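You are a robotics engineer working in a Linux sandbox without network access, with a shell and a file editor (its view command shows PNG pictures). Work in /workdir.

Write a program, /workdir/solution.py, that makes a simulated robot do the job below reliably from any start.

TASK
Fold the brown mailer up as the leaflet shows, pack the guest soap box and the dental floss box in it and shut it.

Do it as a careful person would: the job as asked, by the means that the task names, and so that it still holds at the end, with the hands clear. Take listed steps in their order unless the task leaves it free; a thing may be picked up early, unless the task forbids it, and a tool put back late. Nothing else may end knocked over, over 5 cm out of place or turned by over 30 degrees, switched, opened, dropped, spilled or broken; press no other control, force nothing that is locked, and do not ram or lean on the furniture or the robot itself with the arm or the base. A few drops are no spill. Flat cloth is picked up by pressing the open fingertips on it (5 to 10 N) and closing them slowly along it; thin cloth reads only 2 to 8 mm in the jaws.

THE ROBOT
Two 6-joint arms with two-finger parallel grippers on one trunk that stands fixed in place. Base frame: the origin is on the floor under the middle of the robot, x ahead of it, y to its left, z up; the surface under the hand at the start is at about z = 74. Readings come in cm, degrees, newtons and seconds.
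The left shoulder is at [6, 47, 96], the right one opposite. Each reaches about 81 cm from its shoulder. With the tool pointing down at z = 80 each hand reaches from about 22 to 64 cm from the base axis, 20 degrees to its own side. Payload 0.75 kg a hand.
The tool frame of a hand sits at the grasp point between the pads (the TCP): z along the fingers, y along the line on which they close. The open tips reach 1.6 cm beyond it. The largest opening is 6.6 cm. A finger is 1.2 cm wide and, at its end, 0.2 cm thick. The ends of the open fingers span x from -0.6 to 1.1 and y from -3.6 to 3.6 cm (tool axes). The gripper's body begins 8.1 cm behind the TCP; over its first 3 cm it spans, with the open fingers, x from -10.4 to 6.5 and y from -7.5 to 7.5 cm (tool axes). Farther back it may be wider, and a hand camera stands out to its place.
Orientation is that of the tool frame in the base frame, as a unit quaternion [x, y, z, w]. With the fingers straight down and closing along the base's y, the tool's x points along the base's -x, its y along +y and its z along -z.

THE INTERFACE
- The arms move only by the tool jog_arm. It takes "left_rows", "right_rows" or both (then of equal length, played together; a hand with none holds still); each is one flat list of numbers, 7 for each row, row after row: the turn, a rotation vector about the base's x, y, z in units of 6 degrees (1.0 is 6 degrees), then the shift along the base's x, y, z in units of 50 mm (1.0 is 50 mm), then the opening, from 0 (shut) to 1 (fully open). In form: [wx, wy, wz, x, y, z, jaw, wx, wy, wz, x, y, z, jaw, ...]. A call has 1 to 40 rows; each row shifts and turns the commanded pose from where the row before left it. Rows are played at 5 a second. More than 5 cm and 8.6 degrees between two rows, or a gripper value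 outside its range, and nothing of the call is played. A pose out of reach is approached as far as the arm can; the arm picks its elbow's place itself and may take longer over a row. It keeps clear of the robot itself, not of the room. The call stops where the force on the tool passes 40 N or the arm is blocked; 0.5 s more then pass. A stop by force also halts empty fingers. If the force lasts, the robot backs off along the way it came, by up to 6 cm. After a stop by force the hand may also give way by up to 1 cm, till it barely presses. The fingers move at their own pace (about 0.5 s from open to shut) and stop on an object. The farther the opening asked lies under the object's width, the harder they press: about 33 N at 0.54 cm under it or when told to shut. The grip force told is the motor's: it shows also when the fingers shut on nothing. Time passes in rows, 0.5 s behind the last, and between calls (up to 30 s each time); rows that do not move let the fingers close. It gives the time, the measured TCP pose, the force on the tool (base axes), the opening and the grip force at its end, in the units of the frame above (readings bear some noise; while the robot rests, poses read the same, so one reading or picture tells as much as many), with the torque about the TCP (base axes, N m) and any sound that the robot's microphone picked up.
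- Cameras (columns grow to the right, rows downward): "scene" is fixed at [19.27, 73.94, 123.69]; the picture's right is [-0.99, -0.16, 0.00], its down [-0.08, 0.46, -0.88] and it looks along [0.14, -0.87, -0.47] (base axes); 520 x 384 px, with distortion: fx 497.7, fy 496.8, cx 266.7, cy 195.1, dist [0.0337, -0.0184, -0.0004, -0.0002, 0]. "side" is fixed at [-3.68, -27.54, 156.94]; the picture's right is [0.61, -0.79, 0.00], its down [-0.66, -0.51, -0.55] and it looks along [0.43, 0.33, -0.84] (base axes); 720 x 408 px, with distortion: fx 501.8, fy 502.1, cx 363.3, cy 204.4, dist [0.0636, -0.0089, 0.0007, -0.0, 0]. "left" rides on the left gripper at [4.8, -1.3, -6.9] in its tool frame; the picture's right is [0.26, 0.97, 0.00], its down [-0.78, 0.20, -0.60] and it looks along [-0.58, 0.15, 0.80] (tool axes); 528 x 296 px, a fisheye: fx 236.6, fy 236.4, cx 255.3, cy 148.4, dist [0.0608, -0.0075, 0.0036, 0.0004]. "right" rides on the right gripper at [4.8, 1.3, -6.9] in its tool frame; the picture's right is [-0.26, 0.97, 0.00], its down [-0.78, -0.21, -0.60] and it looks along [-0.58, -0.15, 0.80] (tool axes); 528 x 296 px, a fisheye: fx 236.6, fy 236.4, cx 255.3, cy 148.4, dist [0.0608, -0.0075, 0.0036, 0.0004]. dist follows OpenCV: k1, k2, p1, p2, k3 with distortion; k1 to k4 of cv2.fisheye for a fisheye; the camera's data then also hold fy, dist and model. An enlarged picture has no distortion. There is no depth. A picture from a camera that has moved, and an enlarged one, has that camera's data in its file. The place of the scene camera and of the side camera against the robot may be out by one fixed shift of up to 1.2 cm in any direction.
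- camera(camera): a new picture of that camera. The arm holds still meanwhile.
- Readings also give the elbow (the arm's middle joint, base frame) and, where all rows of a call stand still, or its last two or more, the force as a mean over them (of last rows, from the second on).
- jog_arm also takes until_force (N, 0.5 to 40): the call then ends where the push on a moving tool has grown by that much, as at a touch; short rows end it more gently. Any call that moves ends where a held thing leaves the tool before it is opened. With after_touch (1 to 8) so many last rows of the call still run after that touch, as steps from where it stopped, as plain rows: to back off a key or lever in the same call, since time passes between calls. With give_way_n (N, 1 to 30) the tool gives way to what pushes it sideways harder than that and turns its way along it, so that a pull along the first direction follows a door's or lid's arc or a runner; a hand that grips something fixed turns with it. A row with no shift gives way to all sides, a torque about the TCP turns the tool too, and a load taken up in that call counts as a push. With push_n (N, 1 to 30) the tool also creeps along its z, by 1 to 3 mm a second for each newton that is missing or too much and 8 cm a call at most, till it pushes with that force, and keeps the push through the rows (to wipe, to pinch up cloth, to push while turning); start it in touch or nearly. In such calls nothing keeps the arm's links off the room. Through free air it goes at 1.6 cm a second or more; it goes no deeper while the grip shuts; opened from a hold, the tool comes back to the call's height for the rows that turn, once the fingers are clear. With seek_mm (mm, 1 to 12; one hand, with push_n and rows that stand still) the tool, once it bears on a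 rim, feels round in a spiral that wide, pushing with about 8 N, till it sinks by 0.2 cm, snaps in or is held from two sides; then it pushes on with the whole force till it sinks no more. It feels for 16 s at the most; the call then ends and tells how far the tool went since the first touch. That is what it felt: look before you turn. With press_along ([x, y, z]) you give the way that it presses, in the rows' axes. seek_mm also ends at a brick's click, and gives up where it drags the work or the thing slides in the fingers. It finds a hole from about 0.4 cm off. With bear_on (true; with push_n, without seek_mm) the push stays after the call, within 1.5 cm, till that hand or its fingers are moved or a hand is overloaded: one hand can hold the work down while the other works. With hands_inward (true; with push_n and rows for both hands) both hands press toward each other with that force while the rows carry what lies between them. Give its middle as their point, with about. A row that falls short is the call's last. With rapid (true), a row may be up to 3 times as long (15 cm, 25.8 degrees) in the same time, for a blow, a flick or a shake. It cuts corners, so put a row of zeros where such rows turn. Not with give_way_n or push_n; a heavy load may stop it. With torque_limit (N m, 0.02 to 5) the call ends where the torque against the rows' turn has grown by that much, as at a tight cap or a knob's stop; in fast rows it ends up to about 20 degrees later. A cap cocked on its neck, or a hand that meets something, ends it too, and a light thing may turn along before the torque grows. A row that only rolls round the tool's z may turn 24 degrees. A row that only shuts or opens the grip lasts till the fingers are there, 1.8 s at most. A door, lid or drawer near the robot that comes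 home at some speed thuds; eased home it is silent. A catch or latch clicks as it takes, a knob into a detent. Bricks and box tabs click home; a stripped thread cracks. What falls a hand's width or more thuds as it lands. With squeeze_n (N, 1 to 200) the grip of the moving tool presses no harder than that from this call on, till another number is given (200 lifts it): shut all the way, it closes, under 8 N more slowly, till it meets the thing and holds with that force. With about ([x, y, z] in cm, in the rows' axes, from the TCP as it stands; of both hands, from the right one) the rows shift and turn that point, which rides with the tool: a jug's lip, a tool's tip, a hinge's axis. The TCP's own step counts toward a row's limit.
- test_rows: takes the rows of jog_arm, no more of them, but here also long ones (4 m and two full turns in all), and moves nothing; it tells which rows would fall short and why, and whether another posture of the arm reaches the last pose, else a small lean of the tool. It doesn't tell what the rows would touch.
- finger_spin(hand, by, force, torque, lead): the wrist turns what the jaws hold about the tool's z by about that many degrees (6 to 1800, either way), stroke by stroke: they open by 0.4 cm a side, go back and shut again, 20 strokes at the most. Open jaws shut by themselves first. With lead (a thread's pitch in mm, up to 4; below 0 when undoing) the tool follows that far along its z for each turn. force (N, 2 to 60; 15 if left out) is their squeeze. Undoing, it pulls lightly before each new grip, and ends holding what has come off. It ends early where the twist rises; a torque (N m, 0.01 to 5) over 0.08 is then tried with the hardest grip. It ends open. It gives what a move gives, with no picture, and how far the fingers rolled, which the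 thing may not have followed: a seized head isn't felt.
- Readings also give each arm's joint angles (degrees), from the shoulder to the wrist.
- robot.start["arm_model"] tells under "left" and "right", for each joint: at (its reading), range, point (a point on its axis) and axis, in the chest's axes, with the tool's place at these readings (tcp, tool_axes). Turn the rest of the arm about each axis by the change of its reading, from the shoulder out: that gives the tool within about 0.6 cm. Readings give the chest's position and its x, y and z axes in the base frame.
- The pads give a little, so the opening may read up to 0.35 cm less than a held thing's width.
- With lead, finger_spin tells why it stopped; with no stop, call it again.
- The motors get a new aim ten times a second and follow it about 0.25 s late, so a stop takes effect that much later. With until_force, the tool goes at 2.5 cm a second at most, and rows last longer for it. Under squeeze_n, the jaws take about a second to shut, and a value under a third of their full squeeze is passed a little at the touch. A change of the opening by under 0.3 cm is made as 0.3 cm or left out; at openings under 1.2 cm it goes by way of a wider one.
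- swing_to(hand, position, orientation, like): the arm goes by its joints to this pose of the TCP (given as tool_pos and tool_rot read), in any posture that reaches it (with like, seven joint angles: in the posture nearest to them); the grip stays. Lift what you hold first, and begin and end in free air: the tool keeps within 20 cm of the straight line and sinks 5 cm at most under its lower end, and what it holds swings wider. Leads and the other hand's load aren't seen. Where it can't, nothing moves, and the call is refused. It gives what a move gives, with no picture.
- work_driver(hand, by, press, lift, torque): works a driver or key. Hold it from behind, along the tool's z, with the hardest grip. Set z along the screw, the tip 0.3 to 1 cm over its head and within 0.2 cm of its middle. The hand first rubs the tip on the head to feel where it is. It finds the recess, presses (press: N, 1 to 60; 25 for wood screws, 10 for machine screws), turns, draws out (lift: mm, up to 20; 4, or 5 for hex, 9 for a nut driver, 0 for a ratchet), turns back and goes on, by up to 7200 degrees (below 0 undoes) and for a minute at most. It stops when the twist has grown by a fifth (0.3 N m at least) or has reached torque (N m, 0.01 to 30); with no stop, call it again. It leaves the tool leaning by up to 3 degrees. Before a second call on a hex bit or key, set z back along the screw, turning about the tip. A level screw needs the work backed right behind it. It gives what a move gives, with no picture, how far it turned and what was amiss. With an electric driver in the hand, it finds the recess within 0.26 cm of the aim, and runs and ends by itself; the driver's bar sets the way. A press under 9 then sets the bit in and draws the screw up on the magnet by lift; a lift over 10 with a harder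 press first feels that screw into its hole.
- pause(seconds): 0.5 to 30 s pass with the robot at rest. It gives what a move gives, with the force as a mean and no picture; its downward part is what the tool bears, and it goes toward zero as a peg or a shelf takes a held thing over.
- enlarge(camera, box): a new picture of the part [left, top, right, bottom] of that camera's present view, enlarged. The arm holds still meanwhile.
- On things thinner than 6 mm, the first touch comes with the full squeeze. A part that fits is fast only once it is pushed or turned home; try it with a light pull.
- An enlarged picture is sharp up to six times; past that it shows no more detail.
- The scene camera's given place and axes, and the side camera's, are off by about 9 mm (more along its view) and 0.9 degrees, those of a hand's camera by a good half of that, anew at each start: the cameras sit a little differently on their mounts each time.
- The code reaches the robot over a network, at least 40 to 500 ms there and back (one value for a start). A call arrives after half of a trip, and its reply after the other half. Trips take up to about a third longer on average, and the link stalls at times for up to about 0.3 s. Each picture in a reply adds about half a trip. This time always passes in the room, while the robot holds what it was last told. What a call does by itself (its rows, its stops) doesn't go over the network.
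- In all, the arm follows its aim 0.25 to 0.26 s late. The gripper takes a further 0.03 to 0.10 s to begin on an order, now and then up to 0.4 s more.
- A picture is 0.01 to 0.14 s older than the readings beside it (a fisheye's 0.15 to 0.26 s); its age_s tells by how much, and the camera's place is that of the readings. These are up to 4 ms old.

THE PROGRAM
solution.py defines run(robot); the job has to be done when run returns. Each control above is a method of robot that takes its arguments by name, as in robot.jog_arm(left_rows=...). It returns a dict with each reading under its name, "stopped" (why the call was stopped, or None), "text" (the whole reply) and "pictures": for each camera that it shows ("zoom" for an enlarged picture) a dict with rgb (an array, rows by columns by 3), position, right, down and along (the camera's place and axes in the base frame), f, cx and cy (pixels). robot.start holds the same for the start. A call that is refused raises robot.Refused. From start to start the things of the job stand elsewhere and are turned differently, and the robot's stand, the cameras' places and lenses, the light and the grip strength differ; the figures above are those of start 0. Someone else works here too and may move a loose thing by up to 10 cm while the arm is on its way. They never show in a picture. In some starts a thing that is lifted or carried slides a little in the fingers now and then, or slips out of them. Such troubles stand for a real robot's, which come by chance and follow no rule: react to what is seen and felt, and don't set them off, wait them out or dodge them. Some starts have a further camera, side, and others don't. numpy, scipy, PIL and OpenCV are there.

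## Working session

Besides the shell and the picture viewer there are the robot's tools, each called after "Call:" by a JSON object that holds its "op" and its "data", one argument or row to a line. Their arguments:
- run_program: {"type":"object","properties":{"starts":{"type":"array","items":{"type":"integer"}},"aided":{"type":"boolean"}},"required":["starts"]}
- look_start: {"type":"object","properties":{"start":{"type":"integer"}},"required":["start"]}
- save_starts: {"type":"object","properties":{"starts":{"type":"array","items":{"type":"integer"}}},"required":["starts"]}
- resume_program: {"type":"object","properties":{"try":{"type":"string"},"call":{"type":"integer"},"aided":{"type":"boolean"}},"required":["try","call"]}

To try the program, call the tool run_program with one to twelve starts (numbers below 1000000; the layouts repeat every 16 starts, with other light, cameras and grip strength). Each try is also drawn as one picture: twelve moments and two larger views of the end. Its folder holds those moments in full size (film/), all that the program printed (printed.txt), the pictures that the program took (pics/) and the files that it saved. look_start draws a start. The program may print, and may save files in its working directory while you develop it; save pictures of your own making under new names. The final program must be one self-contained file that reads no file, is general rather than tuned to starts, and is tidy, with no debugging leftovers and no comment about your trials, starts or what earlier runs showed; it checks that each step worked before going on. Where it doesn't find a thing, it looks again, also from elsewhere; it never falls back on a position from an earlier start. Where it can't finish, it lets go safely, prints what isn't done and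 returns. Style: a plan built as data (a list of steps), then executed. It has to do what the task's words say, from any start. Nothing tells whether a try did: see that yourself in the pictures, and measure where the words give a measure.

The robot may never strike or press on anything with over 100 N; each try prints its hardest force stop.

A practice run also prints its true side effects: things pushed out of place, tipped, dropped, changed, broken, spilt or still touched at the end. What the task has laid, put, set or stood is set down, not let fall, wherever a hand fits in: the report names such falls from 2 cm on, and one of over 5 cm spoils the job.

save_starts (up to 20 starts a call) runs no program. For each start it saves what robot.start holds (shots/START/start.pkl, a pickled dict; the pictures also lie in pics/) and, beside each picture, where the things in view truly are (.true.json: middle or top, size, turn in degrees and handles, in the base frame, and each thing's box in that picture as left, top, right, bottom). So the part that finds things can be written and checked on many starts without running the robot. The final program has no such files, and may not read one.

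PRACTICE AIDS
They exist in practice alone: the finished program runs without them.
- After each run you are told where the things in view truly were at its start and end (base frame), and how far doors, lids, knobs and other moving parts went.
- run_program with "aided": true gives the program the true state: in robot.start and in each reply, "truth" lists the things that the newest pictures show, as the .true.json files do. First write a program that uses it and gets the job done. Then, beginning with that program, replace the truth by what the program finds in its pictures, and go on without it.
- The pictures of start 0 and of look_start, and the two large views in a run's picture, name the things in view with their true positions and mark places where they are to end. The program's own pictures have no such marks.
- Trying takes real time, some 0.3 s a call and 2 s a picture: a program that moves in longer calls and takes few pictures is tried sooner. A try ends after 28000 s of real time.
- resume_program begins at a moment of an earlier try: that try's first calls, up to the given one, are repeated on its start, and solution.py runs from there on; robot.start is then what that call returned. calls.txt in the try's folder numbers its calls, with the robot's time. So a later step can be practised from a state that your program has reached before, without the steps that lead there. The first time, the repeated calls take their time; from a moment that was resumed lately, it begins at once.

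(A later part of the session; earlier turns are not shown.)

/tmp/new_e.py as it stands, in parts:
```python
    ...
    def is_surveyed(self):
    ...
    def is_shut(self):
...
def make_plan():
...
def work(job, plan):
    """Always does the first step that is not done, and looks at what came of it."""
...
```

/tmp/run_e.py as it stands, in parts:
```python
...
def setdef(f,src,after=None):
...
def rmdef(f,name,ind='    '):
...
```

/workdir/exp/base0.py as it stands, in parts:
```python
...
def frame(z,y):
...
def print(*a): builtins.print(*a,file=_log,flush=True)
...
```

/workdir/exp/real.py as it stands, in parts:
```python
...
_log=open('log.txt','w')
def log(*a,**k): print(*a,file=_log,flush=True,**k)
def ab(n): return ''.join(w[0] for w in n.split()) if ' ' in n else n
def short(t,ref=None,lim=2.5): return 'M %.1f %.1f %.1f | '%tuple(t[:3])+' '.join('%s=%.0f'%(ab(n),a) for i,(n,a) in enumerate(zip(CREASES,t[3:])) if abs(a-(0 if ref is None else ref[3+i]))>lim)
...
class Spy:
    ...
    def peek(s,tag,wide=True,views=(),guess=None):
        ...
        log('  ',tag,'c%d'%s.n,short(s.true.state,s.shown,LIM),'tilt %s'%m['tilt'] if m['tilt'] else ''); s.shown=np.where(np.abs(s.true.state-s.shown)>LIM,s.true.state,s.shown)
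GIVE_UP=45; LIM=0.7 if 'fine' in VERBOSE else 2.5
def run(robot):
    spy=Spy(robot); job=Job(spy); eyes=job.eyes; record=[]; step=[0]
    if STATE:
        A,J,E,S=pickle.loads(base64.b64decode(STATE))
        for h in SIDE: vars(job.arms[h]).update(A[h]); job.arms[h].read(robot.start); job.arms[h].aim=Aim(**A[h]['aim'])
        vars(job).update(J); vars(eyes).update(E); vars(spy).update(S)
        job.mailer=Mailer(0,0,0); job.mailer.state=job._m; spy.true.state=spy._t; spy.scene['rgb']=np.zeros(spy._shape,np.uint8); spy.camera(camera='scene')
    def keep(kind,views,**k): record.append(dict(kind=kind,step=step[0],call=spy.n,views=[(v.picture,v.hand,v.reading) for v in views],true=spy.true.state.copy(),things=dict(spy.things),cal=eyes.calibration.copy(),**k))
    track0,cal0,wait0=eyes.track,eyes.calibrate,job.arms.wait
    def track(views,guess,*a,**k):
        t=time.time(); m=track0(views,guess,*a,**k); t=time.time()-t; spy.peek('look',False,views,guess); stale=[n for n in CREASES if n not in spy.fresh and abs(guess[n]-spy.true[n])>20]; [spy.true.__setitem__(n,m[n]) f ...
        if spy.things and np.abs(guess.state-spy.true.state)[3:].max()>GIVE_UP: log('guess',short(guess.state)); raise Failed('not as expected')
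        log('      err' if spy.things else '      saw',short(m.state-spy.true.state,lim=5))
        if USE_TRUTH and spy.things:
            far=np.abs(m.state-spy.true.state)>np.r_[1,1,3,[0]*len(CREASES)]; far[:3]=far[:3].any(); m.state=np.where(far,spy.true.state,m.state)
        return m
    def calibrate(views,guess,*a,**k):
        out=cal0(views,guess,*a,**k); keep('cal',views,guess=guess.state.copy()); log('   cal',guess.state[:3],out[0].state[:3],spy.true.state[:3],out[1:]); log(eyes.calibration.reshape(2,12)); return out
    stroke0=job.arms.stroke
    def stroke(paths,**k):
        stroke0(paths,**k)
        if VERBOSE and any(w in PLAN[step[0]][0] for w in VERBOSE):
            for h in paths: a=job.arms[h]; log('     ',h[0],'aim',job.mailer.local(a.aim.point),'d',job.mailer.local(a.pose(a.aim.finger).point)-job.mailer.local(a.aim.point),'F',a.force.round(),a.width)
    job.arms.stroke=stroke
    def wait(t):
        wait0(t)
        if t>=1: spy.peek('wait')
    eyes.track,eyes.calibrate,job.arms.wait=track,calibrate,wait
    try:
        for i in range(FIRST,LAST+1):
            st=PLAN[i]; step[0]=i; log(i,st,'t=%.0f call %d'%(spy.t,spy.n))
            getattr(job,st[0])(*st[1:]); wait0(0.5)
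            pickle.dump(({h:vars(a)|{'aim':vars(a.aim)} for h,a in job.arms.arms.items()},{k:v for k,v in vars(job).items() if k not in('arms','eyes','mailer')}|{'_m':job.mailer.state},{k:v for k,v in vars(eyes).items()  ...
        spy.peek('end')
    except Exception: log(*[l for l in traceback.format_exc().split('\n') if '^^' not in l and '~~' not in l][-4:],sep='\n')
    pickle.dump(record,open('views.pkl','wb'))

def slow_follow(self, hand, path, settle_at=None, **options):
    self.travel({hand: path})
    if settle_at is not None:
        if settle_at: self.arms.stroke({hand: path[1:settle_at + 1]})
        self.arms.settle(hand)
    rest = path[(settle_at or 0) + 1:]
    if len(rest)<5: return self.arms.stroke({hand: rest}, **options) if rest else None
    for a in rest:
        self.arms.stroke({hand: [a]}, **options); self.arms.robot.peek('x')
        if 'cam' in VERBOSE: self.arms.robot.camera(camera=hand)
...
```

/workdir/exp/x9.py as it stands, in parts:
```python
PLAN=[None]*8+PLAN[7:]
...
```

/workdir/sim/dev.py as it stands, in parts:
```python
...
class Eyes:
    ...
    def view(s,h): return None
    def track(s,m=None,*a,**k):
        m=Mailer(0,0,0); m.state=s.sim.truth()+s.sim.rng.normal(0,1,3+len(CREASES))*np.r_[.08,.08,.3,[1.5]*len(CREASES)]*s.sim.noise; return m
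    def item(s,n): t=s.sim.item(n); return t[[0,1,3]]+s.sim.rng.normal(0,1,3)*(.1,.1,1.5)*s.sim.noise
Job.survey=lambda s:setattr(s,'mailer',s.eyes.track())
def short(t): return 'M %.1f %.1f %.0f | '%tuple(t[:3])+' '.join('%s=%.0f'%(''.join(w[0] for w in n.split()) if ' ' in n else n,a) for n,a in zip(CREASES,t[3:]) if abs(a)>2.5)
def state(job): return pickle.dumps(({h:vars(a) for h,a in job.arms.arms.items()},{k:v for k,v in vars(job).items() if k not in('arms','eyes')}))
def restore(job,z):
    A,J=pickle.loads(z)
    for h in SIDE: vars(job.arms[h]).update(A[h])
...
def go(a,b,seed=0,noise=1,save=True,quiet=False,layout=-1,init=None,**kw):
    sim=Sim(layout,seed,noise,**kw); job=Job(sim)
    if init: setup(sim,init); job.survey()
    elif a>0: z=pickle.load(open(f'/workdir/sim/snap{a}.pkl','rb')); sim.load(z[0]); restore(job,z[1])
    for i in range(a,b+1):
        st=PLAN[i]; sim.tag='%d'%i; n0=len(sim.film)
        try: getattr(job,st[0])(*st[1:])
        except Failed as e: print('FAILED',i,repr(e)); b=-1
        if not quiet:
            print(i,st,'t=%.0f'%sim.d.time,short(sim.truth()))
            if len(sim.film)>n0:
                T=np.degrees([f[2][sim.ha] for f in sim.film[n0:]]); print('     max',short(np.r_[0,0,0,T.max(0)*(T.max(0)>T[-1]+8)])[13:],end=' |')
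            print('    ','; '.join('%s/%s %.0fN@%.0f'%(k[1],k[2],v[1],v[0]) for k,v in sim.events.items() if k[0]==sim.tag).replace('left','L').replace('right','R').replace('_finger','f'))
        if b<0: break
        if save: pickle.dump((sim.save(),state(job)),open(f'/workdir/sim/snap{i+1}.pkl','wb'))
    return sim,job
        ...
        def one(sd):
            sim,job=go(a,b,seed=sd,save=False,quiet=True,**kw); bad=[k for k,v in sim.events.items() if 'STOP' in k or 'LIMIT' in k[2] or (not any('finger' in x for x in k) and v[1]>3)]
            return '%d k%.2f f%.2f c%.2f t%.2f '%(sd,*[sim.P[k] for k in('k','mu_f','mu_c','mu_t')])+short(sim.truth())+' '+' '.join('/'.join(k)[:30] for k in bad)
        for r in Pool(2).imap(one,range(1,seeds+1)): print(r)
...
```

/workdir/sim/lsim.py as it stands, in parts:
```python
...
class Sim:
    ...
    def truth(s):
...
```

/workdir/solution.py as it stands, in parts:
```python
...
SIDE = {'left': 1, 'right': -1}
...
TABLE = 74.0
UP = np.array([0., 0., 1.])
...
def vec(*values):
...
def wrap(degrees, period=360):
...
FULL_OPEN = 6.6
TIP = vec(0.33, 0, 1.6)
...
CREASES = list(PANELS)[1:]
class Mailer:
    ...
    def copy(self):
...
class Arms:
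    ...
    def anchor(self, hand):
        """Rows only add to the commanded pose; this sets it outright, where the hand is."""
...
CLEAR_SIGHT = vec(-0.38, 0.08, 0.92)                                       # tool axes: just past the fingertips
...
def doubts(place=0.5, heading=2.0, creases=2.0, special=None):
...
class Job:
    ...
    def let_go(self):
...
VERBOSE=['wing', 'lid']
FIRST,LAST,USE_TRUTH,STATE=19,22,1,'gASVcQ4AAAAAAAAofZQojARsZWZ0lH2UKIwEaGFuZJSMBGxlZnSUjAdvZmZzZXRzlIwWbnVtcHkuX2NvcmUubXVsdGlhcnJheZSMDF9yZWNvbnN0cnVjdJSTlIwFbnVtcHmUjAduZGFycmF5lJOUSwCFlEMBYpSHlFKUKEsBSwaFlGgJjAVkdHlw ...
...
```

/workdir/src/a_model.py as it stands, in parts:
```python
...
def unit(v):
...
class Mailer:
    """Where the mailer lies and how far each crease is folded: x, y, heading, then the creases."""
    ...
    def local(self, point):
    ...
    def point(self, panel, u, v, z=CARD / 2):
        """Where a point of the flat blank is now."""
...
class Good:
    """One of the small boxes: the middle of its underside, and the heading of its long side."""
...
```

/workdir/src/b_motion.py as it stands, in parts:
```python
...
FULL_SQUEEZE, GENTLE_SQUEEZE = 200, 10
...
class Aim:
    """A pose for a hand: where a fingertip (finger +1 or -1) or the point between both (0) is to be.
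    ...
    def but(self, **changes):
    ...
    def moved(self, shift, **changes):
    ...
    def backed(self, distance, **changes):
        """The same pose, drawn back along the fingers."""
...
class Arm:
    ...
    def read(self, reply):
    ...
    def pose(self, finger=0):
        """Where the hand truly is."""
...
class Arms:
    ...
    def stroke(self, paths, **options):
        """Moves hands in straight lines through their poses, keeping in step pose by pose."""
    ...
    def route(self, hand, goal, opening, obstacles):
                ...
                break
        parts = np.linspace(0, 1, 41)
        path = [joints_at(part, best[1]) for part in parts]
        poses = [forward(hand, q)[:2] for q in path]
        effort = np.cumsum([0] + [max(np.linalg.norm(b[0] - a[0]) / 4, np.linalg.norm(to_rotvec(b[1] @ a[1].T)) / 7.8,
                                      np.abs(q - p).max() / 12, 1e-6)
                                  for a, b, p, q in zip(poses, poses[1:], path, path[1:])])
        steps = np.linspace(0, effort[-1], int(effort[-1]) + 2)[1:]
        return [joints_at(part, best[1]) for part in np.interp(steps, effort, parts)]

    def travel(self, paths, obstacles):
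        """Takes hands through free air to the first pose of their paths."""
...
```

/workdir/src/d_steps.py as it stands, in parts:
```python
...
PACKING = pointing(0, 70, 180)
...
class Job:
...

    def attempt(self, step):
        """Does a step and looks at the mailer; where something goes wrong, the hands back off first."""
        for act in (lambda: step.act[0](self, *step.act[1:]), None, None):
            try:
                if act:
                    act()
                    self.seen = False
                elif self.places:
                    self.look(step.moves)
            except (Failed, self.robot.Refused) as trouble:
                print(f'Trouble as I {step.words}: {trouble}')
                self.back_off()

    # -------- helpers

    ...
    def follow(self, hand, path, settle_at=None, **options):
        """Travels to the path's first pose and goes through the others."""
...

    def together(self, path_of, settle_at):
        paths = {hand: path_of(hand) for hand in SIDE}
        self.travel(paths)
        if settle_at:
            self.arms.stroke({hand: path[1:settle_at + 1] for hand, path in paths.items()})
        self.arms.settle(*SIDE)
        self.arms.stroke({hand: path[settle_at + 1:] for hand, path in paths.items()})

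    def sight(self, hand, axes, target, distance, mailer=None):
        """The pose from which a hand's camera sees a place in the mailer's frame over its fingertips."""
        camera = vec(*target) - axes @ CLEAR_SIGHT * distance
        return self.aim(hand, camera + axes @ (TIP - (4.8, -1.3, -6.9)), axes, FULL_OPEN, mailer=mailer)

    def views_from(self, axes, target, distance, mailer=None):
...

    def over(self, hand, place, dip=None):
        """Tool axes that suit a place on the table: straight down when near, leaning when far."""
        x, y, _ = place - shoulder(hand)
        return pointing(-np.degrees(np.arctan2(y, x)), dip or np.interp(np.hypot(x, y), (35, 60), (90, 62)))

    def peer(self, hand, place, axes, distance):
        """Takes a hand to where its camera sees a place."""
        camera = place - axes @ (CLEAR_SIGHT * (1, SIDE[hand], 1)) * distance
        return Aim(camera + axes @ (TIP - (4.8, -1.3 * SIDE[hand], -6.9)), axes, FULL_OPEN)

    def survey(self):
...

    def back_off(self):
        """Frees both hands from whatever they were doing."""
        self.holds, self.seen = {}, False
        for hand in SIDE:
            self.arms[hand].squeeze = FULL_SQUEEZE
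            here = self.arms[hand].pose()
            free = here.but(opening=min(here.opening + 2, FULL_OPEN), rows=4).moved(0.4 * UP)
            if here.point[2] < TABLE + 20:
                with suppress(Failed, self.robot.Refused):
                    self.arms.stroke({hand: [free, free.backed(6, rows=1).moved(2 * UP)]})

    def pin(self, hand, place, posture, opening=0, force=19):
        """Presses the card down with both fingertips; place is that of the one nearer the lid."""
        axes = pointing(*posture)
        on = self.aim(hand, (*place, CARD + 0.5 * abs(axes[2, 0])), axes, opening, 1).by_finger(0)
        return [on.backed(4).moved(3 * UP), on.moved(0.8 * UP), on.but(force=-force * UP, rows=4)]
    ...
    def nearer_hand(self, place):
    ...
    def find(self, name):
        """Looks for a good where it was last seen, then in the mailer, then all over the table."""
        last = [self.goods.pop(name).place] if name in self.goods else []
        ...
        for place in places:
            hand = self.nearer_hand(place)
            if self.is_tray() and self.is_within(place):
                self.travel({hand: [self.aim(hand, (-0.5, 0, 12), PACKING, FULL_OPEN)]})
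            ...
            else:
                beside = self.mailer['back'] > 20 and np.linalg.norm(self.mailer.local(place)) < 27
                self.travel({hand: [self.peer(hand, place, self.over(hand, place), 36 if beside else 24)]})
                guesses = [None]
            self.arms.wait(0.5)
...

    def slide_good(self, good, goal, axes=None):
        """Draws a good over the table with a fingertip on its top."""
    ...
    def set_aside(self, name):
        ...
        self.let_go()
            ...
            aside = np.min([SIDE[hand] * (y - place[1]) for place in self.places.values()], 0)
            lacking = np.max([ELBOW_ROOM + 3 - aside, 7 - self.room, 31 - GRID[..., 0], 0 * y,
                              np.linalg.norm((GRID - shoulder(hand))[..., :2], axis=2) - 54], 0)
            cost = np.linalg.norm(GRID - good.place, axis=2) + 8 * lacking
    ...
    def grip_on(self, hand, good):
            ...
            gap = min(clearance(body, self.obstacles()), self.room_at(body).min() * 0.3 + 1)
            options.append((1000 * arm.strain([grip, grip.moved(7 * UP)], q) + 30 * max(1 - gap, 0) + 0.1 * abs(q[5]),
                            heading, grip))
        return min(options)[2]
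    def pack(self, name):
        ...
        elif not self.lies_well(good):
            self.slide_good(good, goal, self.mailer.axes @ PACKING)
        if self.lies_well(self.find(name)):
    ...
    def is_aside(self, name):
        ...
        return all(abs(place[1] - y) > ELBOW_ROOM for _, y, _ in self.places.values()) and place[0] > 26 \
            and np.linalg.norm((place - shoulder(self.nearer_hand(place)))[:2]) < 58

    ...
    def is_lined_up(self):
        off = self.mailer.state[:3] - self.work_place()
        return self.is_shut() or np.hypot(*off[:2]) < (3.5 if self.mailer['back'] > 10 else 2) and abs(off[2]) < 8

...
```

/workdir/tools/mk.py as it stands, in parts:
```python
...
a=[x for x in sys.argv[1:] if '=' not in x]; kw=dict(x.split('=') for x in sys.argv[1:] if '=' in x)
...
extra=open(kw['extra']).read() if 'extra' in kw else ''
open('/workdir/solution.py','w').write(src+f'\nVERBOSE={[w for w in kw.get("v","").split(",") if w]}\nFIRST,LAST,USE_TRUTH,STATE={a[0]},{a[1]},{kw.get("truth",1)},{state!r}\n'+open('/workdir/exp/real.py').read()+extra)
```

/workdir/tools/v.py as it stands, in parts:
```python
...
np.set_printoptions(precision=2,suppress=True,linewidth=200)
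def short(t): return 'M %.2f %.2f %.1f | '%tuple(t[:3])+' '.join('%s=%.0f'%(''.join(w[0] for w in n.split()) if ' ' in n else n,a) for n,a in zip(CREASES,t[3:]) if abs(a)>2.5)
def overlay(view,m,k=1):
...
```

```bash
cd /workdir && export OMP_NUM_THREADS=1 && tools/e <<'EOF'
setdef(D,'''    def attempt(self, step):
        """Does a step, then looks at the mailer."""
        self.guarded(step, *step.act)
        self.seen = False
        for _ in range(2 * self.is_surveyed()):
            self.guarded(step, Job.look, step.moves)

    def guarded(self, step, method, *arguments):
        try:
            method(self, *arguments)
        except (Failed, self.robot.Refused) as trouble:
            print(f'Trouble with "{step.words}": {trouble}')
            self.back_off()
''')
setdef(D,'''    def back_off(self):
        """Sets down what is carried, and frees both hands from whatever they were doing."""
        self.holds, self.seen = {}, False
        for hand in SIDE:
            arm = self.arms[hand]
            if arm.squeeze == GENTLE_SQUEEZE and arm.width > 1:
                with suppress(Failed, self.robot.Refused):
                    self.arms.stroke({hand: [arm.pose().but(point=(*arm.pose().point[:2], TABLE + 1), opening=0)]},
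                                     until_force=12)
            arm.squeeze = FULL_SQUEEZE
            free = arm.pose().moved(0.4 * UP, opening=min(arm.width + 2, FULL_OPEN), rows=4)
            if free.point[2] < TABLE + 24:
                with suppress(Failed, self.robot.Refused):
                    self.arms.stroke({hand: [free, free.backed(6, rows=1).moved(2 * UP)]})
''')
setdef(D,'''    def slide_good(self, good, goal):
        """Draws a good along with the fingertips on its top."""
        hand = self.nearer_hand(good.place)
        start, end = (Aim(place + (good.size[2] + 0.1) * UP,
                          self.mailer.axes @ PACKING if self.is_by_the_lid(good.place) else self.over(hand, place),
                          1.5, force=-4 * UP, rows=3) for place in (good.place, goal))
        self.follow(hand, [start.backed(0).moved(lift * UP) for lift in (7, 0.8)]
                    + [start, end.but(force=end.force + 2 * unit(goal - good.place)), end]
                    + [end.backed(0).moved(lift * UP, pace=3, rows=2) for lift in (0.8, 7)], 1)
        good.place = goal
''')
sub(D,"self.slide_good(good, goal, self.mailer.axes @ PACKING)","self.slide_good(good, goal)")
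sub(D,'''                beside = self.mailer['back'] > 20 and np.linalg.norm(self.mailer.local(place)) < 27
                self.travel({hand: [self.peer(hand, place, self.over(hand, place), 36 if beside else 24)]})''','''                self.travel({hand: [self.peer(hand, place, self.over(hand, place), 36 if self.is_by_the_lid(place) else 24)]})''')
setdef(D,'''    def is_by_the_lid(self, place):
        return self.mailer['back'] > 20 and np.linalg.norm(self.mailer.local(place)) < 27
''',after='is_within')
setdef(D,'''    def sight(self, hand, axes, target, distance, mailer=None):
        """The same for a place and axes given in the mailer's frame."""
        aim = self.aim(hand, target, axes, 0, mailer=mailer)
        return self.peer(hand, aim.point, aim.axes, distance)
''')
rmdef(D,'peer')
setdef(D,'''    def peer(self, hand, place, axes, distance):
        """The pose from which a hand's camera sees a place over its fingertips."""
        camera = place - axes @ (CLEAR_SIGHT * (1, SIDE[hand], 1)) * distance
        return Aim(camera + axes @ (TIP - (4.8, -1.3 * SIDE[hand], -6.9)), axes, FULL_OPEN)
''',after='together')
sub(D,"def over(self, hand, place, dip=None):","def over(self, hand, place):")
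sub(D,"dip or np.interp","np.interp")
F='sim/dev.py'
s=open(F).read(); a=s.index('    def track('); b=s.index('def short(')
s=s[:a]+'''    def track(s,m=None,*a,**k):
        m=Mailer(0,0,0); m.state=s.sim.truth()+s.sim.rng.normal(0,1,3+len(CREASES))*np.r_[.08,.08,.3,[1.5]*len(CREASES)]*s.sim.noise; return m,1
    def spot(s,hand,n,near=None): t=s.sim.item(n.split()[1]); t=t[[0,1,3]]+s.sim.rng.normal(0,1,3)*(.1,.1,1.5)*s.sim.noise; return Good(n,(*t[:2],TABLE if near is None else near[2]),t[2])
def _survey(s):
    s.mailer=s.eyes.track()[0]; s.room=np.full(GRID.shape[:2],20,np.float32); s.goods={n:s.eyes.spot(0,n) for n in GOODS}; s.places={'blank':vec(s.robot.P.get('X',33),0,0),'box':vec(41,0,0)}
    s.clicked={h for h in SIDE if s.mailer[h+' outer']>80}; s.packed={n:0 for n in GOODS if s.robot.P.get('packed')}
Job.survey=_survey; PLAN=make_plan()
'''+s[b:]
s=s.replace("if k not in('arms','eyes')","if k not in('arms','eyes','robot')").replace("getattr(job,st[0])(*st[1:])","st.act[0](job,*st.act[1:]); job.seen=False").replace("print(i,st,'t=%.0f'%sim.d.time,short(sim.truth()))","print(i,st.words,'t=%.0f'%sim.d.time,short(sim.truth()),*([sim.item(n) for n in('soap','floss') if n in st.words]))")
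open(F,'w').write(s)
EOF
python3 - <<'EOF'
exec(open('/workdir/tools/v.py').read())
print([(i,s.words) for i,s in enumerate(make_plan())])
EOF
for l in 0 3 10 13; do echo L$l; python3 sim/dev.py 0 3 layout=$l save=0 $( [ $l = 3 ] && echo X=42 ) | grep -v "^0\|^ *$"| cut -c1-200; done
```

```text
[(0, 'find the mailer'), (1, 'slide the guest soap box aside'), (2, 'slide the dental floss box aside'), (3, 'line the mailer up'), (4, 'lift the left back ear'), (5, 'lift the right back ear'), (6, 'lift the back wall'), (7, 'stand the back wall up'), (8, 'square the back wall'), (9, 'lift the left front ear'), (10, 'lift the right front ear'), (11, 'lift the front wall'), (12, 'stand the front wall up'), (13, 'square the front wall'), (14, 'turn the right front ear in'), (15, 'turn the right back ear in'), (16, 'lift the right side'), (17, 'turn the left front ear in'), (18, 'turn the left back ear in'), (19, 'lift the left side'), (20, 'roll the left side in'), (21, 'roll the right side in'), (22, 'pack the guest soap box'), (23, 'pack the dental floss box'), (24, 'fold the tuck flap'), (25, 'bend the wings'), (26, 'square the wings'), (27, 'lower the lid'), (28, 'shut the lid')]
L0
1 slide the guest soap box aside t=12 M 27.7 3.2 -25 |  [ 43.4  33.1  74.9 111.9   0. ]
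     max   |     Lf/soap 8N@7
2 slide the dental floss box aside t=26 M 27.7 3.2 -25 |  [  34.7  -34.1   74.8 -173.2    0. ]
     max   |     floss/Rf 9N@20
3 line the mailer up t=38 M 32.3 0.9 -8 | 
     max   |     bottom/Rf 12N@34; bottom/Lf 13N@34
L3
1 slide the guest soap box aside t=15 M 43.6 0.8 -67 |  [ 59.9  36.6  74.9 107.6   0. ]
     max   |     Lf/soap 12N@7
2 slide the dental floss box aside t=28 M 43.6 0.8 -67 |  [ 30.9 -33.7  74.8 174.9   0. ]
     max   |     floss/Rf 10N@22
3 line the mailer up t=41 M 43.4 0.9 -19 | 
     max   |     back/Rf 12N@37; bottom/Lf 9N@37; front/Lf 2N@39
L10
1 slide the guest soap box aside t=12 M 32.9 -10.9 36 |  [ 41.4  33.   74.9 113.2   0. ]
     max   |     Lf/soap 18N@7
2 slide the dental floss box aside t=15 M 32.9 -10.9 36 |  [  32.9  -35.7   74.8 -170.9    0. ]
     max   |     
3 line the mailer up t=29 M 33.0 -0.4 7 | 
     max   |     bottom/Rf 11N@24; bottom/Lf 4N@24; back/Lf 11N@24
L13
1 slide the guest soap box aside t=12 M 37.3 -2.1 32 |  [ 39.4  32.8  74.9 112.6   0. ]
     max   |     Lf/soap 14N@7
2 slide the dental floss box aside t=25 M 37.3 -2.1 32 |  [  35.   -34.    74.8 -173.8    0. ]
     max   |     floss/Rf 9N@20
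3 line the mailer up t=37 M 32.9 0.1 3 | 
     max   |     bottom/Rf 21N@34; bottom/Lf 7N@34; back/Lf 1N@36
```

```bash
cd /workdir && export OMP_NUM_THREADS=1 && tools/e <<'EOF'
sub(D,'''        return self.is_shut() or np.hypot(*off[:2]) < (3.5 if self.mailer['back'] > 10 else 2) and abs(off[2]) < 8''','''        begun = self.mailer.state[3:].max() > 7
        return self.is_shut() or max(np.hypot(*off[:2]), abs(off[2]) / 2.5) < (3.5 if begun else 1.8)''')
sub('sim/dev.py',"+short(sim.truth())+' '+' '.join","+(short(sim.truth()) if 'pack' not in PLAN[b].words else short(sim.truth())[:16]+str([(job.mailer.local(sim.item(n)[:3]).round(1).tolist(),int(sim.item(n)[3])) for n in('soap','floss')]))+' '+' '.join")
EOF
I=back=90,front=88,be=90,fe=90,o=90,t=90,i=90,x=41
python3 sim/dev.py 22 23 init=$I save=0 film=12 view=200,30 half=25 | cut -c1-250;  python3 sim/dev.py 22 23 init=$I seeds=6 layout=6 | cut -c1-250; python3 sim/dev.py 22 23 init=$I seeds=4 layout=3 | cut -c1-250
```

```text
22 pack the guest soap box t=35 M 40.1 0.2 -2 | front=88 back=91 lbe=90 lfe=90 lo=90 lt=91 li=90 rbe=90 rfe=90 ro=89 rt=91 ri=89 [41.   3.  75.2 -2.1  0. ]
     max   |     Lf/soap 21N@17; L inner/Lf 1N@30
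23 pack the dental floss box t=72 M 40.2 0.3 -2 | front=88 back=91 lbe=90 lfe=90 lo=90 lt=91 li=90 rbe=90 rfe=90 ro=89 rt=91 ri=89 [40.6 -2.3 75.1 -1.5  0. ]
     max   |     floss/Rf 17N@51; R inner/Rf 0N@68; Rf/soap 2N@68
1 k1.51 f1.09 c0.60 t0.54 M 42.2 -0.6 -2 |[([0.6, 2.8, 1.2], -2), ([0.8, -2.8, 1.1], 177)] 
2 k1.36 f0.89 c0.83 t0.35 M 41.4 0.1 1 | f[([0.6, 2.6, 1.2], 179), ([0.4, -3.1, 1.1], 1)] 
3 k1.25 f0.87 c0.83 t0.46 M 40.0 -0.0 1 | [([0.3, 2.7, 1.2], 179), ([0.5, -3.0, 1.1], -178)] 22/left wing/left_hand
4 k1.77 f0.95 c0.89 t0.35 M 40.7 0.1 -3 | [([0.4, 2.7, 1.2], -2), ([0.1, -2.9, 1.1], 177)] 
5 k1.68 f1.04 c0.73 t0.39 M 39.8 0.2 -1 | [([0.3, 2.6, 1.2], 178), ([0.3, -3.2, 1.1], -1)] 
6 k1.52 f0.90 c0.68 t0.41 M 41.4 0.5 -1 | [([0.3, 2.9, 1.2], 0), ([0.2, -2.8, 1.1], -1)] 
FAILED 22 Bumped('stopped in row 2 (left hand): the force on the tool passed its limit')
FAILED 23 Bumped('stopped in row 1 (right hand): the force on the tool passed its limit')
1 k1.51 f1.09 c0.60 t0.54 M 42.5 -0.7 -1 |[([19.3, 36.5, 1.8], 82), ([-15.3, -19.6, 0.8], 13)] 22/STOP/stopped in row 2 (left
2 k1.36 f0.89 c0.83 t0.35 M 41.4 0.3 1 | f[([0.8, 2.7, 1.2], 0), ([-14.8, -20.1, 0.8], -120)] 23/platform/right_hand 23/STOP/stopped in row 1 (righ
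3 k1.25 f0.87 c0.83 t0.46 M 40.2 -0.0 -0 |[([0.2, 2.7, 1.2], 0), ([-13.4, -20.1, 0.8], 5)] 23/platform/right_hand 23/STOP/stopped in row 1 (righ
4 k1.77 f0.95 c0.89 t0.35 M 40.8 0.3 -5 | [([0.4, 2.9, 1.2], 176), ([-12.3, -21.3, 0.8], -7)] 23/platform/right_hand 23/STOP/stopped in row 1 (righ
```

```bash
cd /workdir && export OMP_NUM_THREADS=1 && tools/e <<'EOF'
sub(D,'''        start, end = (Aim(place + (good.size[2] + 0.1) * UP,
                          self.mailer.axes @ PACKING if self.is_by_the_lid(good.place) else self.over(hand, place),
''','''        leaning = self.is_by_the_lid(good.place) and good.place[0] > 35
        start, end = (Aim(place + (good.size[2] + 0.1) * UP, self.mailer.axes @ PACKING if leaning else self.over(hand, place),
''')
sub(D,"7 - self.room, 31 - GRID[..., 0]","5.5 - self.room, 35 - GRID[..., 0]")
sub(D,"axis=2) - 54], 0)","axis=2) - 52], 0)")
sub(D,"[:2]) < 58","[:2]) < 56.5")
sub(D,"30 * max(1 - gap, 0) + 0.1 * abs(q[5]),\n                            heading, grip))","30 * max(1 - gap, 0)\n                            + 2 * max(58 - q[2], 0) + 0.1 * abs(q[5]), heading, grip))")
F='exp/real.py'; s=open(F).read(); a=s.index('GIVE_UP=45'); b=s.index('def slow_follow')
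s=s[:a]+'''LIM=0.7 if 'fine' in VERBOSE else 2.5
_run=run; _Job=Job; _print=print
def log(*a,**k): _print(*a,file=_log,flush=True,**k)
def print(*a): log('!!',*a); _print(*a)
class Enough(BaseException): pass
def run(robot):
    spy=Spy(robot); job=Job(spy); eyes=job.eyes; record=[]; step=[0,FIRST]; PLAN=make_plan(); tried=Counter()
    if STATE:
        A,J,E,S=pickle.loads(base64.b64decode(STATE))
        for h in SIDE: vars(job.arms[h]).update(A[h]); job.arms[h].read(robot.start); job.arms[h].aim=Aim(**A[h]['aim'])
        vars(job).update(J); vars(eyes).update(E); vars(spy).update(S); job.goods={n:Good(n,*g) for n,g in J.get('goods',{}).items()}
        job.mailer=Mailer(0,0,0); job.mailer.state=job._m; spy.true.state=spy._t; spy.scene['rgb']=np.zeros(spy._shape,np.uint8); spy.camera(camera='scene')
    else:
        for h in SIDE: job.arms.anchor(h)
    def keep(kind,views,**k): record.append(dict(kind=kind,step=step[0],n=step[1],call=spy.n,views=[(v.picture,v.hand,v.reading) for v in views],true=spy.true.state.copy(),things=dict(spy.things),cal=eyes.calibration.copy(),**k))
    track0,cal0,wait0,spot0,view0,att0=eyes.track,eyes.calibrate,job.arms.wait,eyes.spot,eyes.view,job.attempt
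    shown=[job.mailer.state*0]; lastv=[0]
    def view(h): lastv[0]=view0(h); return lastv[0]
    def track(views,guess,*a,**k):
        m,sh=track0(views,guess,*a,**k); keep('track',views,guess=guess.state.copy(),args=(a,k),got=m.state.copy(),fresh=set(spy.fresh))
        err=(m.state-spy.true.state)*np.r_[1,1,1,[c in spy.fresh for c in CREASES]]; spy.fresh=set()
        if sh<0.5 or spy.things and np.any(np.abs(err)>doubts(.5,2,6)): log('      err',short(err,lim=6),'share %.2f'%sh)
        return m,sh
    def spot(hand,name,near=None):
        g=spot0(hand,name,near); keep('spot',[lastv[0]],name=name,near=near); t=spy.things.get(name)
        if not g: log('      spot none',name,near)
        elif t and ('spot' in VERBOSE or np.abs(g.place[:2]-t['centre'][:2]).max()>.7 or abs(wrap(g.heading-t['yaw'],180))>5): log('      spot',g.place[:2].round(1),'err',(g.place[:2]-t['centre'][:2]).round(1),round(wrap(g.heading-t['yaw'],180)))
        return g
    def calibrate(views,guess,*a,**k):
        out=cal0(views,guess,*a,**k); keep('cal',views,guess=guess.state.copy()); log('   cal',out[0].state[:3],'err',out[0].state[:3]-spy.true.state[:3],'share %.2f'%out[1]); return out
    stroke0=job.arms.stroke
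    def stroke(paths,**k):
        stroke0(paths,**k)
        if any(w in PLAN[step[0]].words for w in VERBOSE):
            for h in paths: a=job.arms[h]; log('     ',h[0],'aim',job.mailer.local(a.aim.point),'d',job.mailer.local(a.pose(a.aim.finger).point)-job.mailer.local(a.aim.point),'F',a.force.round(),a.width)
    job.arms.stroke=stroke
    def wait(t):
        wait0(t)
        if t>=1 and any(w in PLAN[step[0]].words for w in VERBOSE): spy.peek('wait')
        spy.fresh=set()
    def attempt(st):
        i=step[0]=[p.words for p in PLAN].index(st.words); tried[i]+=1
        if i>LAST or tried[i]>MOST: raise Enough()
        att0(st); step[1]+=1; m=job.mailer.state
        log('#%d [%d] %s t%.0f c%d'%(step[1],i,st.words.replace('the ',''),spy.t,spy.n),short(m,shown[0],3.5),*[g.place[:2].round(1) for n,g in job.goods.items() if n in st.words],'' if st.done[0](job,*st.done[1:]) else 'UNDONE'); shown[0]=np.where(np.abs(m-shown[0])>3.5,m,shown[0])
        pickle.dump(({h:vars(a)|{'aim':vars(a.aim)} for h,a in job.arms.arms.items()},{k:v for k,v in vars(job).items() if k not in('arms','eyes','mailer','robot','attempt')}|{'_m':job.mailer.state,'goods':{n:(g.place,g.heading) for n,g in job.goods.items()}},dict(calibration=eyes.calibration),dict(n=spy.n,scene={**spy.scene,'rgb':None},_shape=spy.scene['rgb'].shape,_t=spy.true.state)),open('state%d.pkl'%step[1],'wb'))
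    eyes.track,eyes.calibrate,job.arms.wait,eyes.spot,eyes.view,job.attempt=track,calibrate,wait,spot,view,attempt
    try:
        log('LEFT',[s.words for s in work(job,PLAN)][:2]); job.let_go()
    except Enough: pass
    except Exception: log(*[l for l in traceback.format_exc().split('\\n') if '^^' not in l and '~~' not in l][-6:],sep='\\n')
    pickle.dump(record,open('views.pkl','wb'))

'''+s[b:]
s=s.replace("def log(*a,**k): print(*a,file=_log,flush=True,**k)\n","")
open(F,'w').write(s)
sub('tools/mk.py','FIRST,LAST,USE_TRUTH,STATE={a[0]},{a[1]},{kw.get("truth",1)}','FIRST,LAST,MOST,STATE={a[0]},{a[1]},{kw.get("most",3)}')
EOF
python3 tools/mk.py 0 99 && python3 -c "import ast;ast.parse(open('/workdir/solution.py').read())"; cat tools/log.sh
```

```text
#!/bin/bash
d=$(ls -d /workdir/runs/* | sort -t/ -k4 -n | tail -${1:-1} | head -1); echo $d; cat $d/log.txt | cut -c1-${2:-200}
```

Call:
{"op": "run_program", "data": {
  "starts": [1,6],
  "aided": true
}}

```text
start 1: the program ran to its end; ended at 2 s after 2 calls; force stops 0; side effects: none; picture: runs/055_start1/film.png
truly, at the start (base frame, cm): brown mailer middle [32.8, 1.0, 74.1], turned -114.0 degrees; guest soap box middle [45.9, 35.8, 74.9], turned 141.0 degrees; brown mailer inside top [33.2, 0.8, 74.3], turned -114.0 degrees; dental floss box middle [29.4, -27.3, 74.8], turned 27.0 degrees; brown mailer left front ear middle [30.0, 14.0, 74.1], turned to -0.0 degrees (shut 90.0, open 0.0); brown mailer left outer wall middle [37.7, 11.7, 74.1], turned to -0.0 degrees (shut 90.0, open 0.0); brown mailer right wall top middle [26.6, -12.7, 74.1], turned to -0.0 degrees (shut 90.0, open 0.0); brown mailer left wall top middle [39.0, 14.6, 74.1], turned to -0.0 degrees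 (shut 90.0, open 0.0); brown mailer right inner wall middle [25.3, -15.5, 74.1], turned to -0.0 degrees (shut 90.0, open 0.0); brown mailer right outer wall middle [27.9, -9.7, 74.1], turned to -0.0 degrees (shut 90.0, open 0.0); brown mailer left inner wall middle [40.3, 17.5, 74.1], turned to -0.0 degrees (shut 90.0, open 0.0); brown mailer right front ear middle [21.1, -5.5, 74.1], turned to -0.0 degrees (shut 90.0, open 0.0); brown mailer right back ear middle [35.5, -12.1, 74.1], turned to 0.0 degrees (shut 90.0, open 0.0); brown mailer front wall middle [25.5, 4.3, 74.1], turned to 0.0 degrees (shut 90.0, open 0.0); brown mailer left back ear middle [44.4, 7.5, 74.1], turned to 0.0 degrees (shut 90.0, open 0.0); brown mailer right lid wing middle [43.3, -14.6, 74.1], turned to 0.0 degrees (shut 90.0, open 0.0)
truly, at the end (base frame, cm): brown mailer middle [32.8, 1.0, 74.1], turned -114.0 degrees; guest soap box middle [45.9, 35.8, 74.9], turned 141.0 degrees; brown mailer inside top [33.2, 0.8, 74.3], turned -114.0 degrees; dental floss box middle [29.4, -27.3, 74.8], turned 27.0 degrees; brown mailer left front ear middle [30.0, 14.0, 74.1], turned to -0.0 degrees (shut 90.0, open 0.0); brown mailer left outer wall middle [37.7, 11.7, 74.1], turned to -0.0 degrees (shut 90.0, open 0.0); brown mailer right wall top middle [26.6, -12.7, 74.1], turned to -0.0 degrees (shut 90.0, open 0.0); brown mailer left wall top middle [39.0, 14.6, 74.1], turned to -0.0 degrees (shut 90.0, open 0.0); brown mailer right inner wall middle [25.3, -15.5, 74.1], turned to -0.0 degrees (shut 90.0, open 0.0); brown mailer right outer wall middle [27.9, -9.7, 74.1], turned to -0.0 degrees (shut 90.0, open 0.0); brown mailer left inner wall middle [40.3, 17.5, 74.1], turned to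 -0.0 degrees (shut 90.0, open 0.0); brown mailer right front ear middle [21.1, -5.5, 74.1], turned to -0.0 degrees (shut 90.0, open 0.0); brown mailer right back ear middle [35.5, -12.1, 74.1], turned to 0.0 degrees (shut 90.0, open 0.0); brown mailer front wall middle [25.5, 4.3, 74.1], turned to 0.0 degrees (shut 90.0, open 0.0); brown mailer left back ear middle [44.4, 7.5, 74.1], turned to 0.0 degrees (shut 90.0, open 0.0); brown mailer right lid wing middle [43.3, -14.6, 74.1], turned to 0.0 degrees (shut 90.0, open 0.0)
truly, parts that move: brown mailer left front ear turns from 90 (shut) to 0 (open) degrees: -0 at the start, -0 to -0 on the way, -0 at the end; brown mailer left outer wall turns from 90 (shut) to 0 (open) degrees: -0 at the start, -0 to -0 on the way, -0 at the end; brown mailer right wall top turns from 90 (shut) to 0 (open) degrees: -0 at the start, -0 to -0 on the way, -0 at the end; brown mailer left wall top turns from 90 (shut) to 0 (open) degrees: -0 at the start, -0 to -0 on the way, -0 at the end; brown mailer right inner wall turns from 90 (shut) to 0 (open) degrees: -0 at the start, -0 to -0 on the way, -0 at the end; brown mailer right outer wall turns from 90 (shut) to 0 (open) degrees: -0 at the start, -0 to -0 on the way, -0 at the end; brown mailer left inner wall turns from 90 (shut) to 0 (open) degrees: -0 at the start, -0 to -0 on the way, -0 at the end; brown mailer right front ear turns from 90 (shut) to 0 (open) degrees: -0 at the start, -0 to -0 on the way, -0 at the end

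start 6: the program ran to its end; ended at 2 s after 2 calls; force stops 0; side effects: none; picture: runs/055_start6/film.png
truly, at the start (base frame, cm): brown mailer middle [32.1, -5.0, 74.1], turned -96.0 degrees; guest soap box middle [46.5, 18.6, 74.9], turned 88.0 degrees; brown mailer inside top [32.5, -5.1, 74.3], turned -96.0 degrees; dental floss box middle [26.6, -31.5, 74.8], turned 8.0 degrees; brown mailer right wall top middle [30.7, -19.9, 74.1], turned to -0.0 degrees (shut 90.0, open 0.0); brown mailer right back ear middle [39.0, -16.5, 74.1], turned to 0.0 degrees (shut 90.0, open 0.0); brown mailer right inner wall middle [30.4, -23.1, 74.1], turned to -0.0 degrees (shut 90.0, open 0.0); brown mailer right outer wall middle [31.0, -16.7, 74.1], turned to -0.0 degrees (shut 90.0, open 0.0); brown mailer right lid wing middle [47.1, -16.3, 74.1], turned to 0.0 degrees (shut 90.0, open 0.0); brown mailer right front ear middle [23.2, -14.9, 74.1], turned to -0.0 degrees (shut 90.0, open 0.0); brown mailer back wall middle [40.2, -5.8, 74.1], turned to -0.0 degrees (shut 90.0, open 0.0); brown mailer left front ear middle [25.3, 6.4, 74.1], turned to -0.0 degrees (shut 90.0, open 0.0); brown mailer left outer wall middle [33.3, 6.7, 74.1], turned to -0.0 degrees (shut 90.0, open 0.0); brown mailer left wall top middle [33.6, 9.9, 74.1], turned to -0.0 degrees (shut 90.0, open 0.0); brown mailer front wall middle [24.2, -4.2, 74.1], turned to 0.0 degrees (shut 90.0, open 0.0); brown mailer lid middle [48.0, -6.6, 74.1], turned to -0.0 degrees (shut 90.0, open 0.0)
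truly, at the end (base frame, cm): brown mailer middle [32.1, -5.0, 74.1], turned -96.0 degrees; guest soap box middle [46.5, 18.6, 74.9], turned 88.0 degrees; brown mailer inside top [32.5, -5.1, 74.3], turned -96.0 degrees; dental floss box middle [26.6, -31.5, 74.8], turned 8.0 degrees; brown mailer right wall top middle [30.7, -19.9, 74.1], turned to -0.0 degrees (shut 90.0, open 0.0); brown mailer right back ear middle [39.0, -16.5, 74.1], turned to 0.0 degrees (shut 90.0, open 0.0); brown mailer right inner wall middle [30.4, -23.1, 74.1], turned to -0.0 degrees (shut 90.0, open 0.0); brown mailer right outer wall middle [31.0, -16.7, 74.1], turned to -0.0 degrees (shut 90.0, open 0.0); brown mailer right lid wing middle [47.1, -16.3, 74.1], turned to 0.0 degrees (shut 90.0, open 0.0); brown mailer right front ear middle [23.2, -14.9, 74.1], turned to -0.0 degrees (shut 90.0, open 0.0); brown mailer back wall middle [40.2, -5.8, 74.1], turned to -0.0 degrees (shut 90.0, open 0.0); brown mailer left front ear middle [25.3, 6.4, 74.1], turned to -0.0 degrees (shut 90.0, open 0.0); brown mailer left outer wall middle [33.3, 6.7, 74.1], turned to -0.0 degrees (shut 90.0, open 0.0); brown mailer left wall top middle [33.6, 9.9, 74.1], turned to -0.0 degrees (shut 90.0, open 0.0); brown mailer front wall middle [24.2, -4.2, 74.1], turned to 0.0 degrees (shut 90.0, open 0.0); brown mailer lid middle [48.0, -6.6, 74.1], turned to -0.0 degrees (shut 90.0, open 0.0)
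truly, parts that move: brown mailer right wall top turns from 90 (shut) to 0 (open) degrees: -0 at the start, -0 to -0 on the way, -0 at the end; brown mailer right back ear turns from 90 (shut) to 0 (open) degrees: 0 at the start, 0 to 0 on the way, 0 at the end; brown mailer right inner wall turns from 90 (shut) to 0 (open) degrees: -0 at the start, -0 to -0 on the way, -0 at the end; brown mailer right outer wall turns from 90 (shut) to 0 (open) degrees: -0 at the start, -0 to -0 on the way, -0 at the end; brown mailer right lid wing turns from 90 (shut) to 0 (open) degrees: 0 at the start, 0 to 0 on the way, 0 at the end; brown mailer right front ear turns from 90 (shut) to 0 (open) degrees: -0 at the start, -0 to -0 on the way, -0 at the end; brown mailer back wall turns from 90 (shut) to 0 (open) degrees: -0 at the start, -0 to -0 on the way, -0 at the end; brown mailer left front ear turns from 90 (shut) to 0 (open) degrees: -0 at the start, -0 to -0 on the way, -0 at the end
```

```bash
cd /workdir && tools/log.sh 2 170; tools/log.sh 1 170
```

```text
/workdir/runs/055_start1
  File "solution.py", line 1604, in is_lined_up
    off = self.mailer.state[:3] - self.work_place()
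  File "solution.py", line 1172, in work_place
    return self.places['blank' if self.mailer['back'] < 60 else 'box']
KeyError: 'blank'

/workdir/runs/055_start6
  File "solution.py", line 1604, in is_lined_up
    off = self.mailer.state[:3] - self.work_place()
  File "solution.py", line 1172, in work_place
    return self.places['blank' if self.mailer['back'] < 60 else 'box']
KeyError: 'blank'
```

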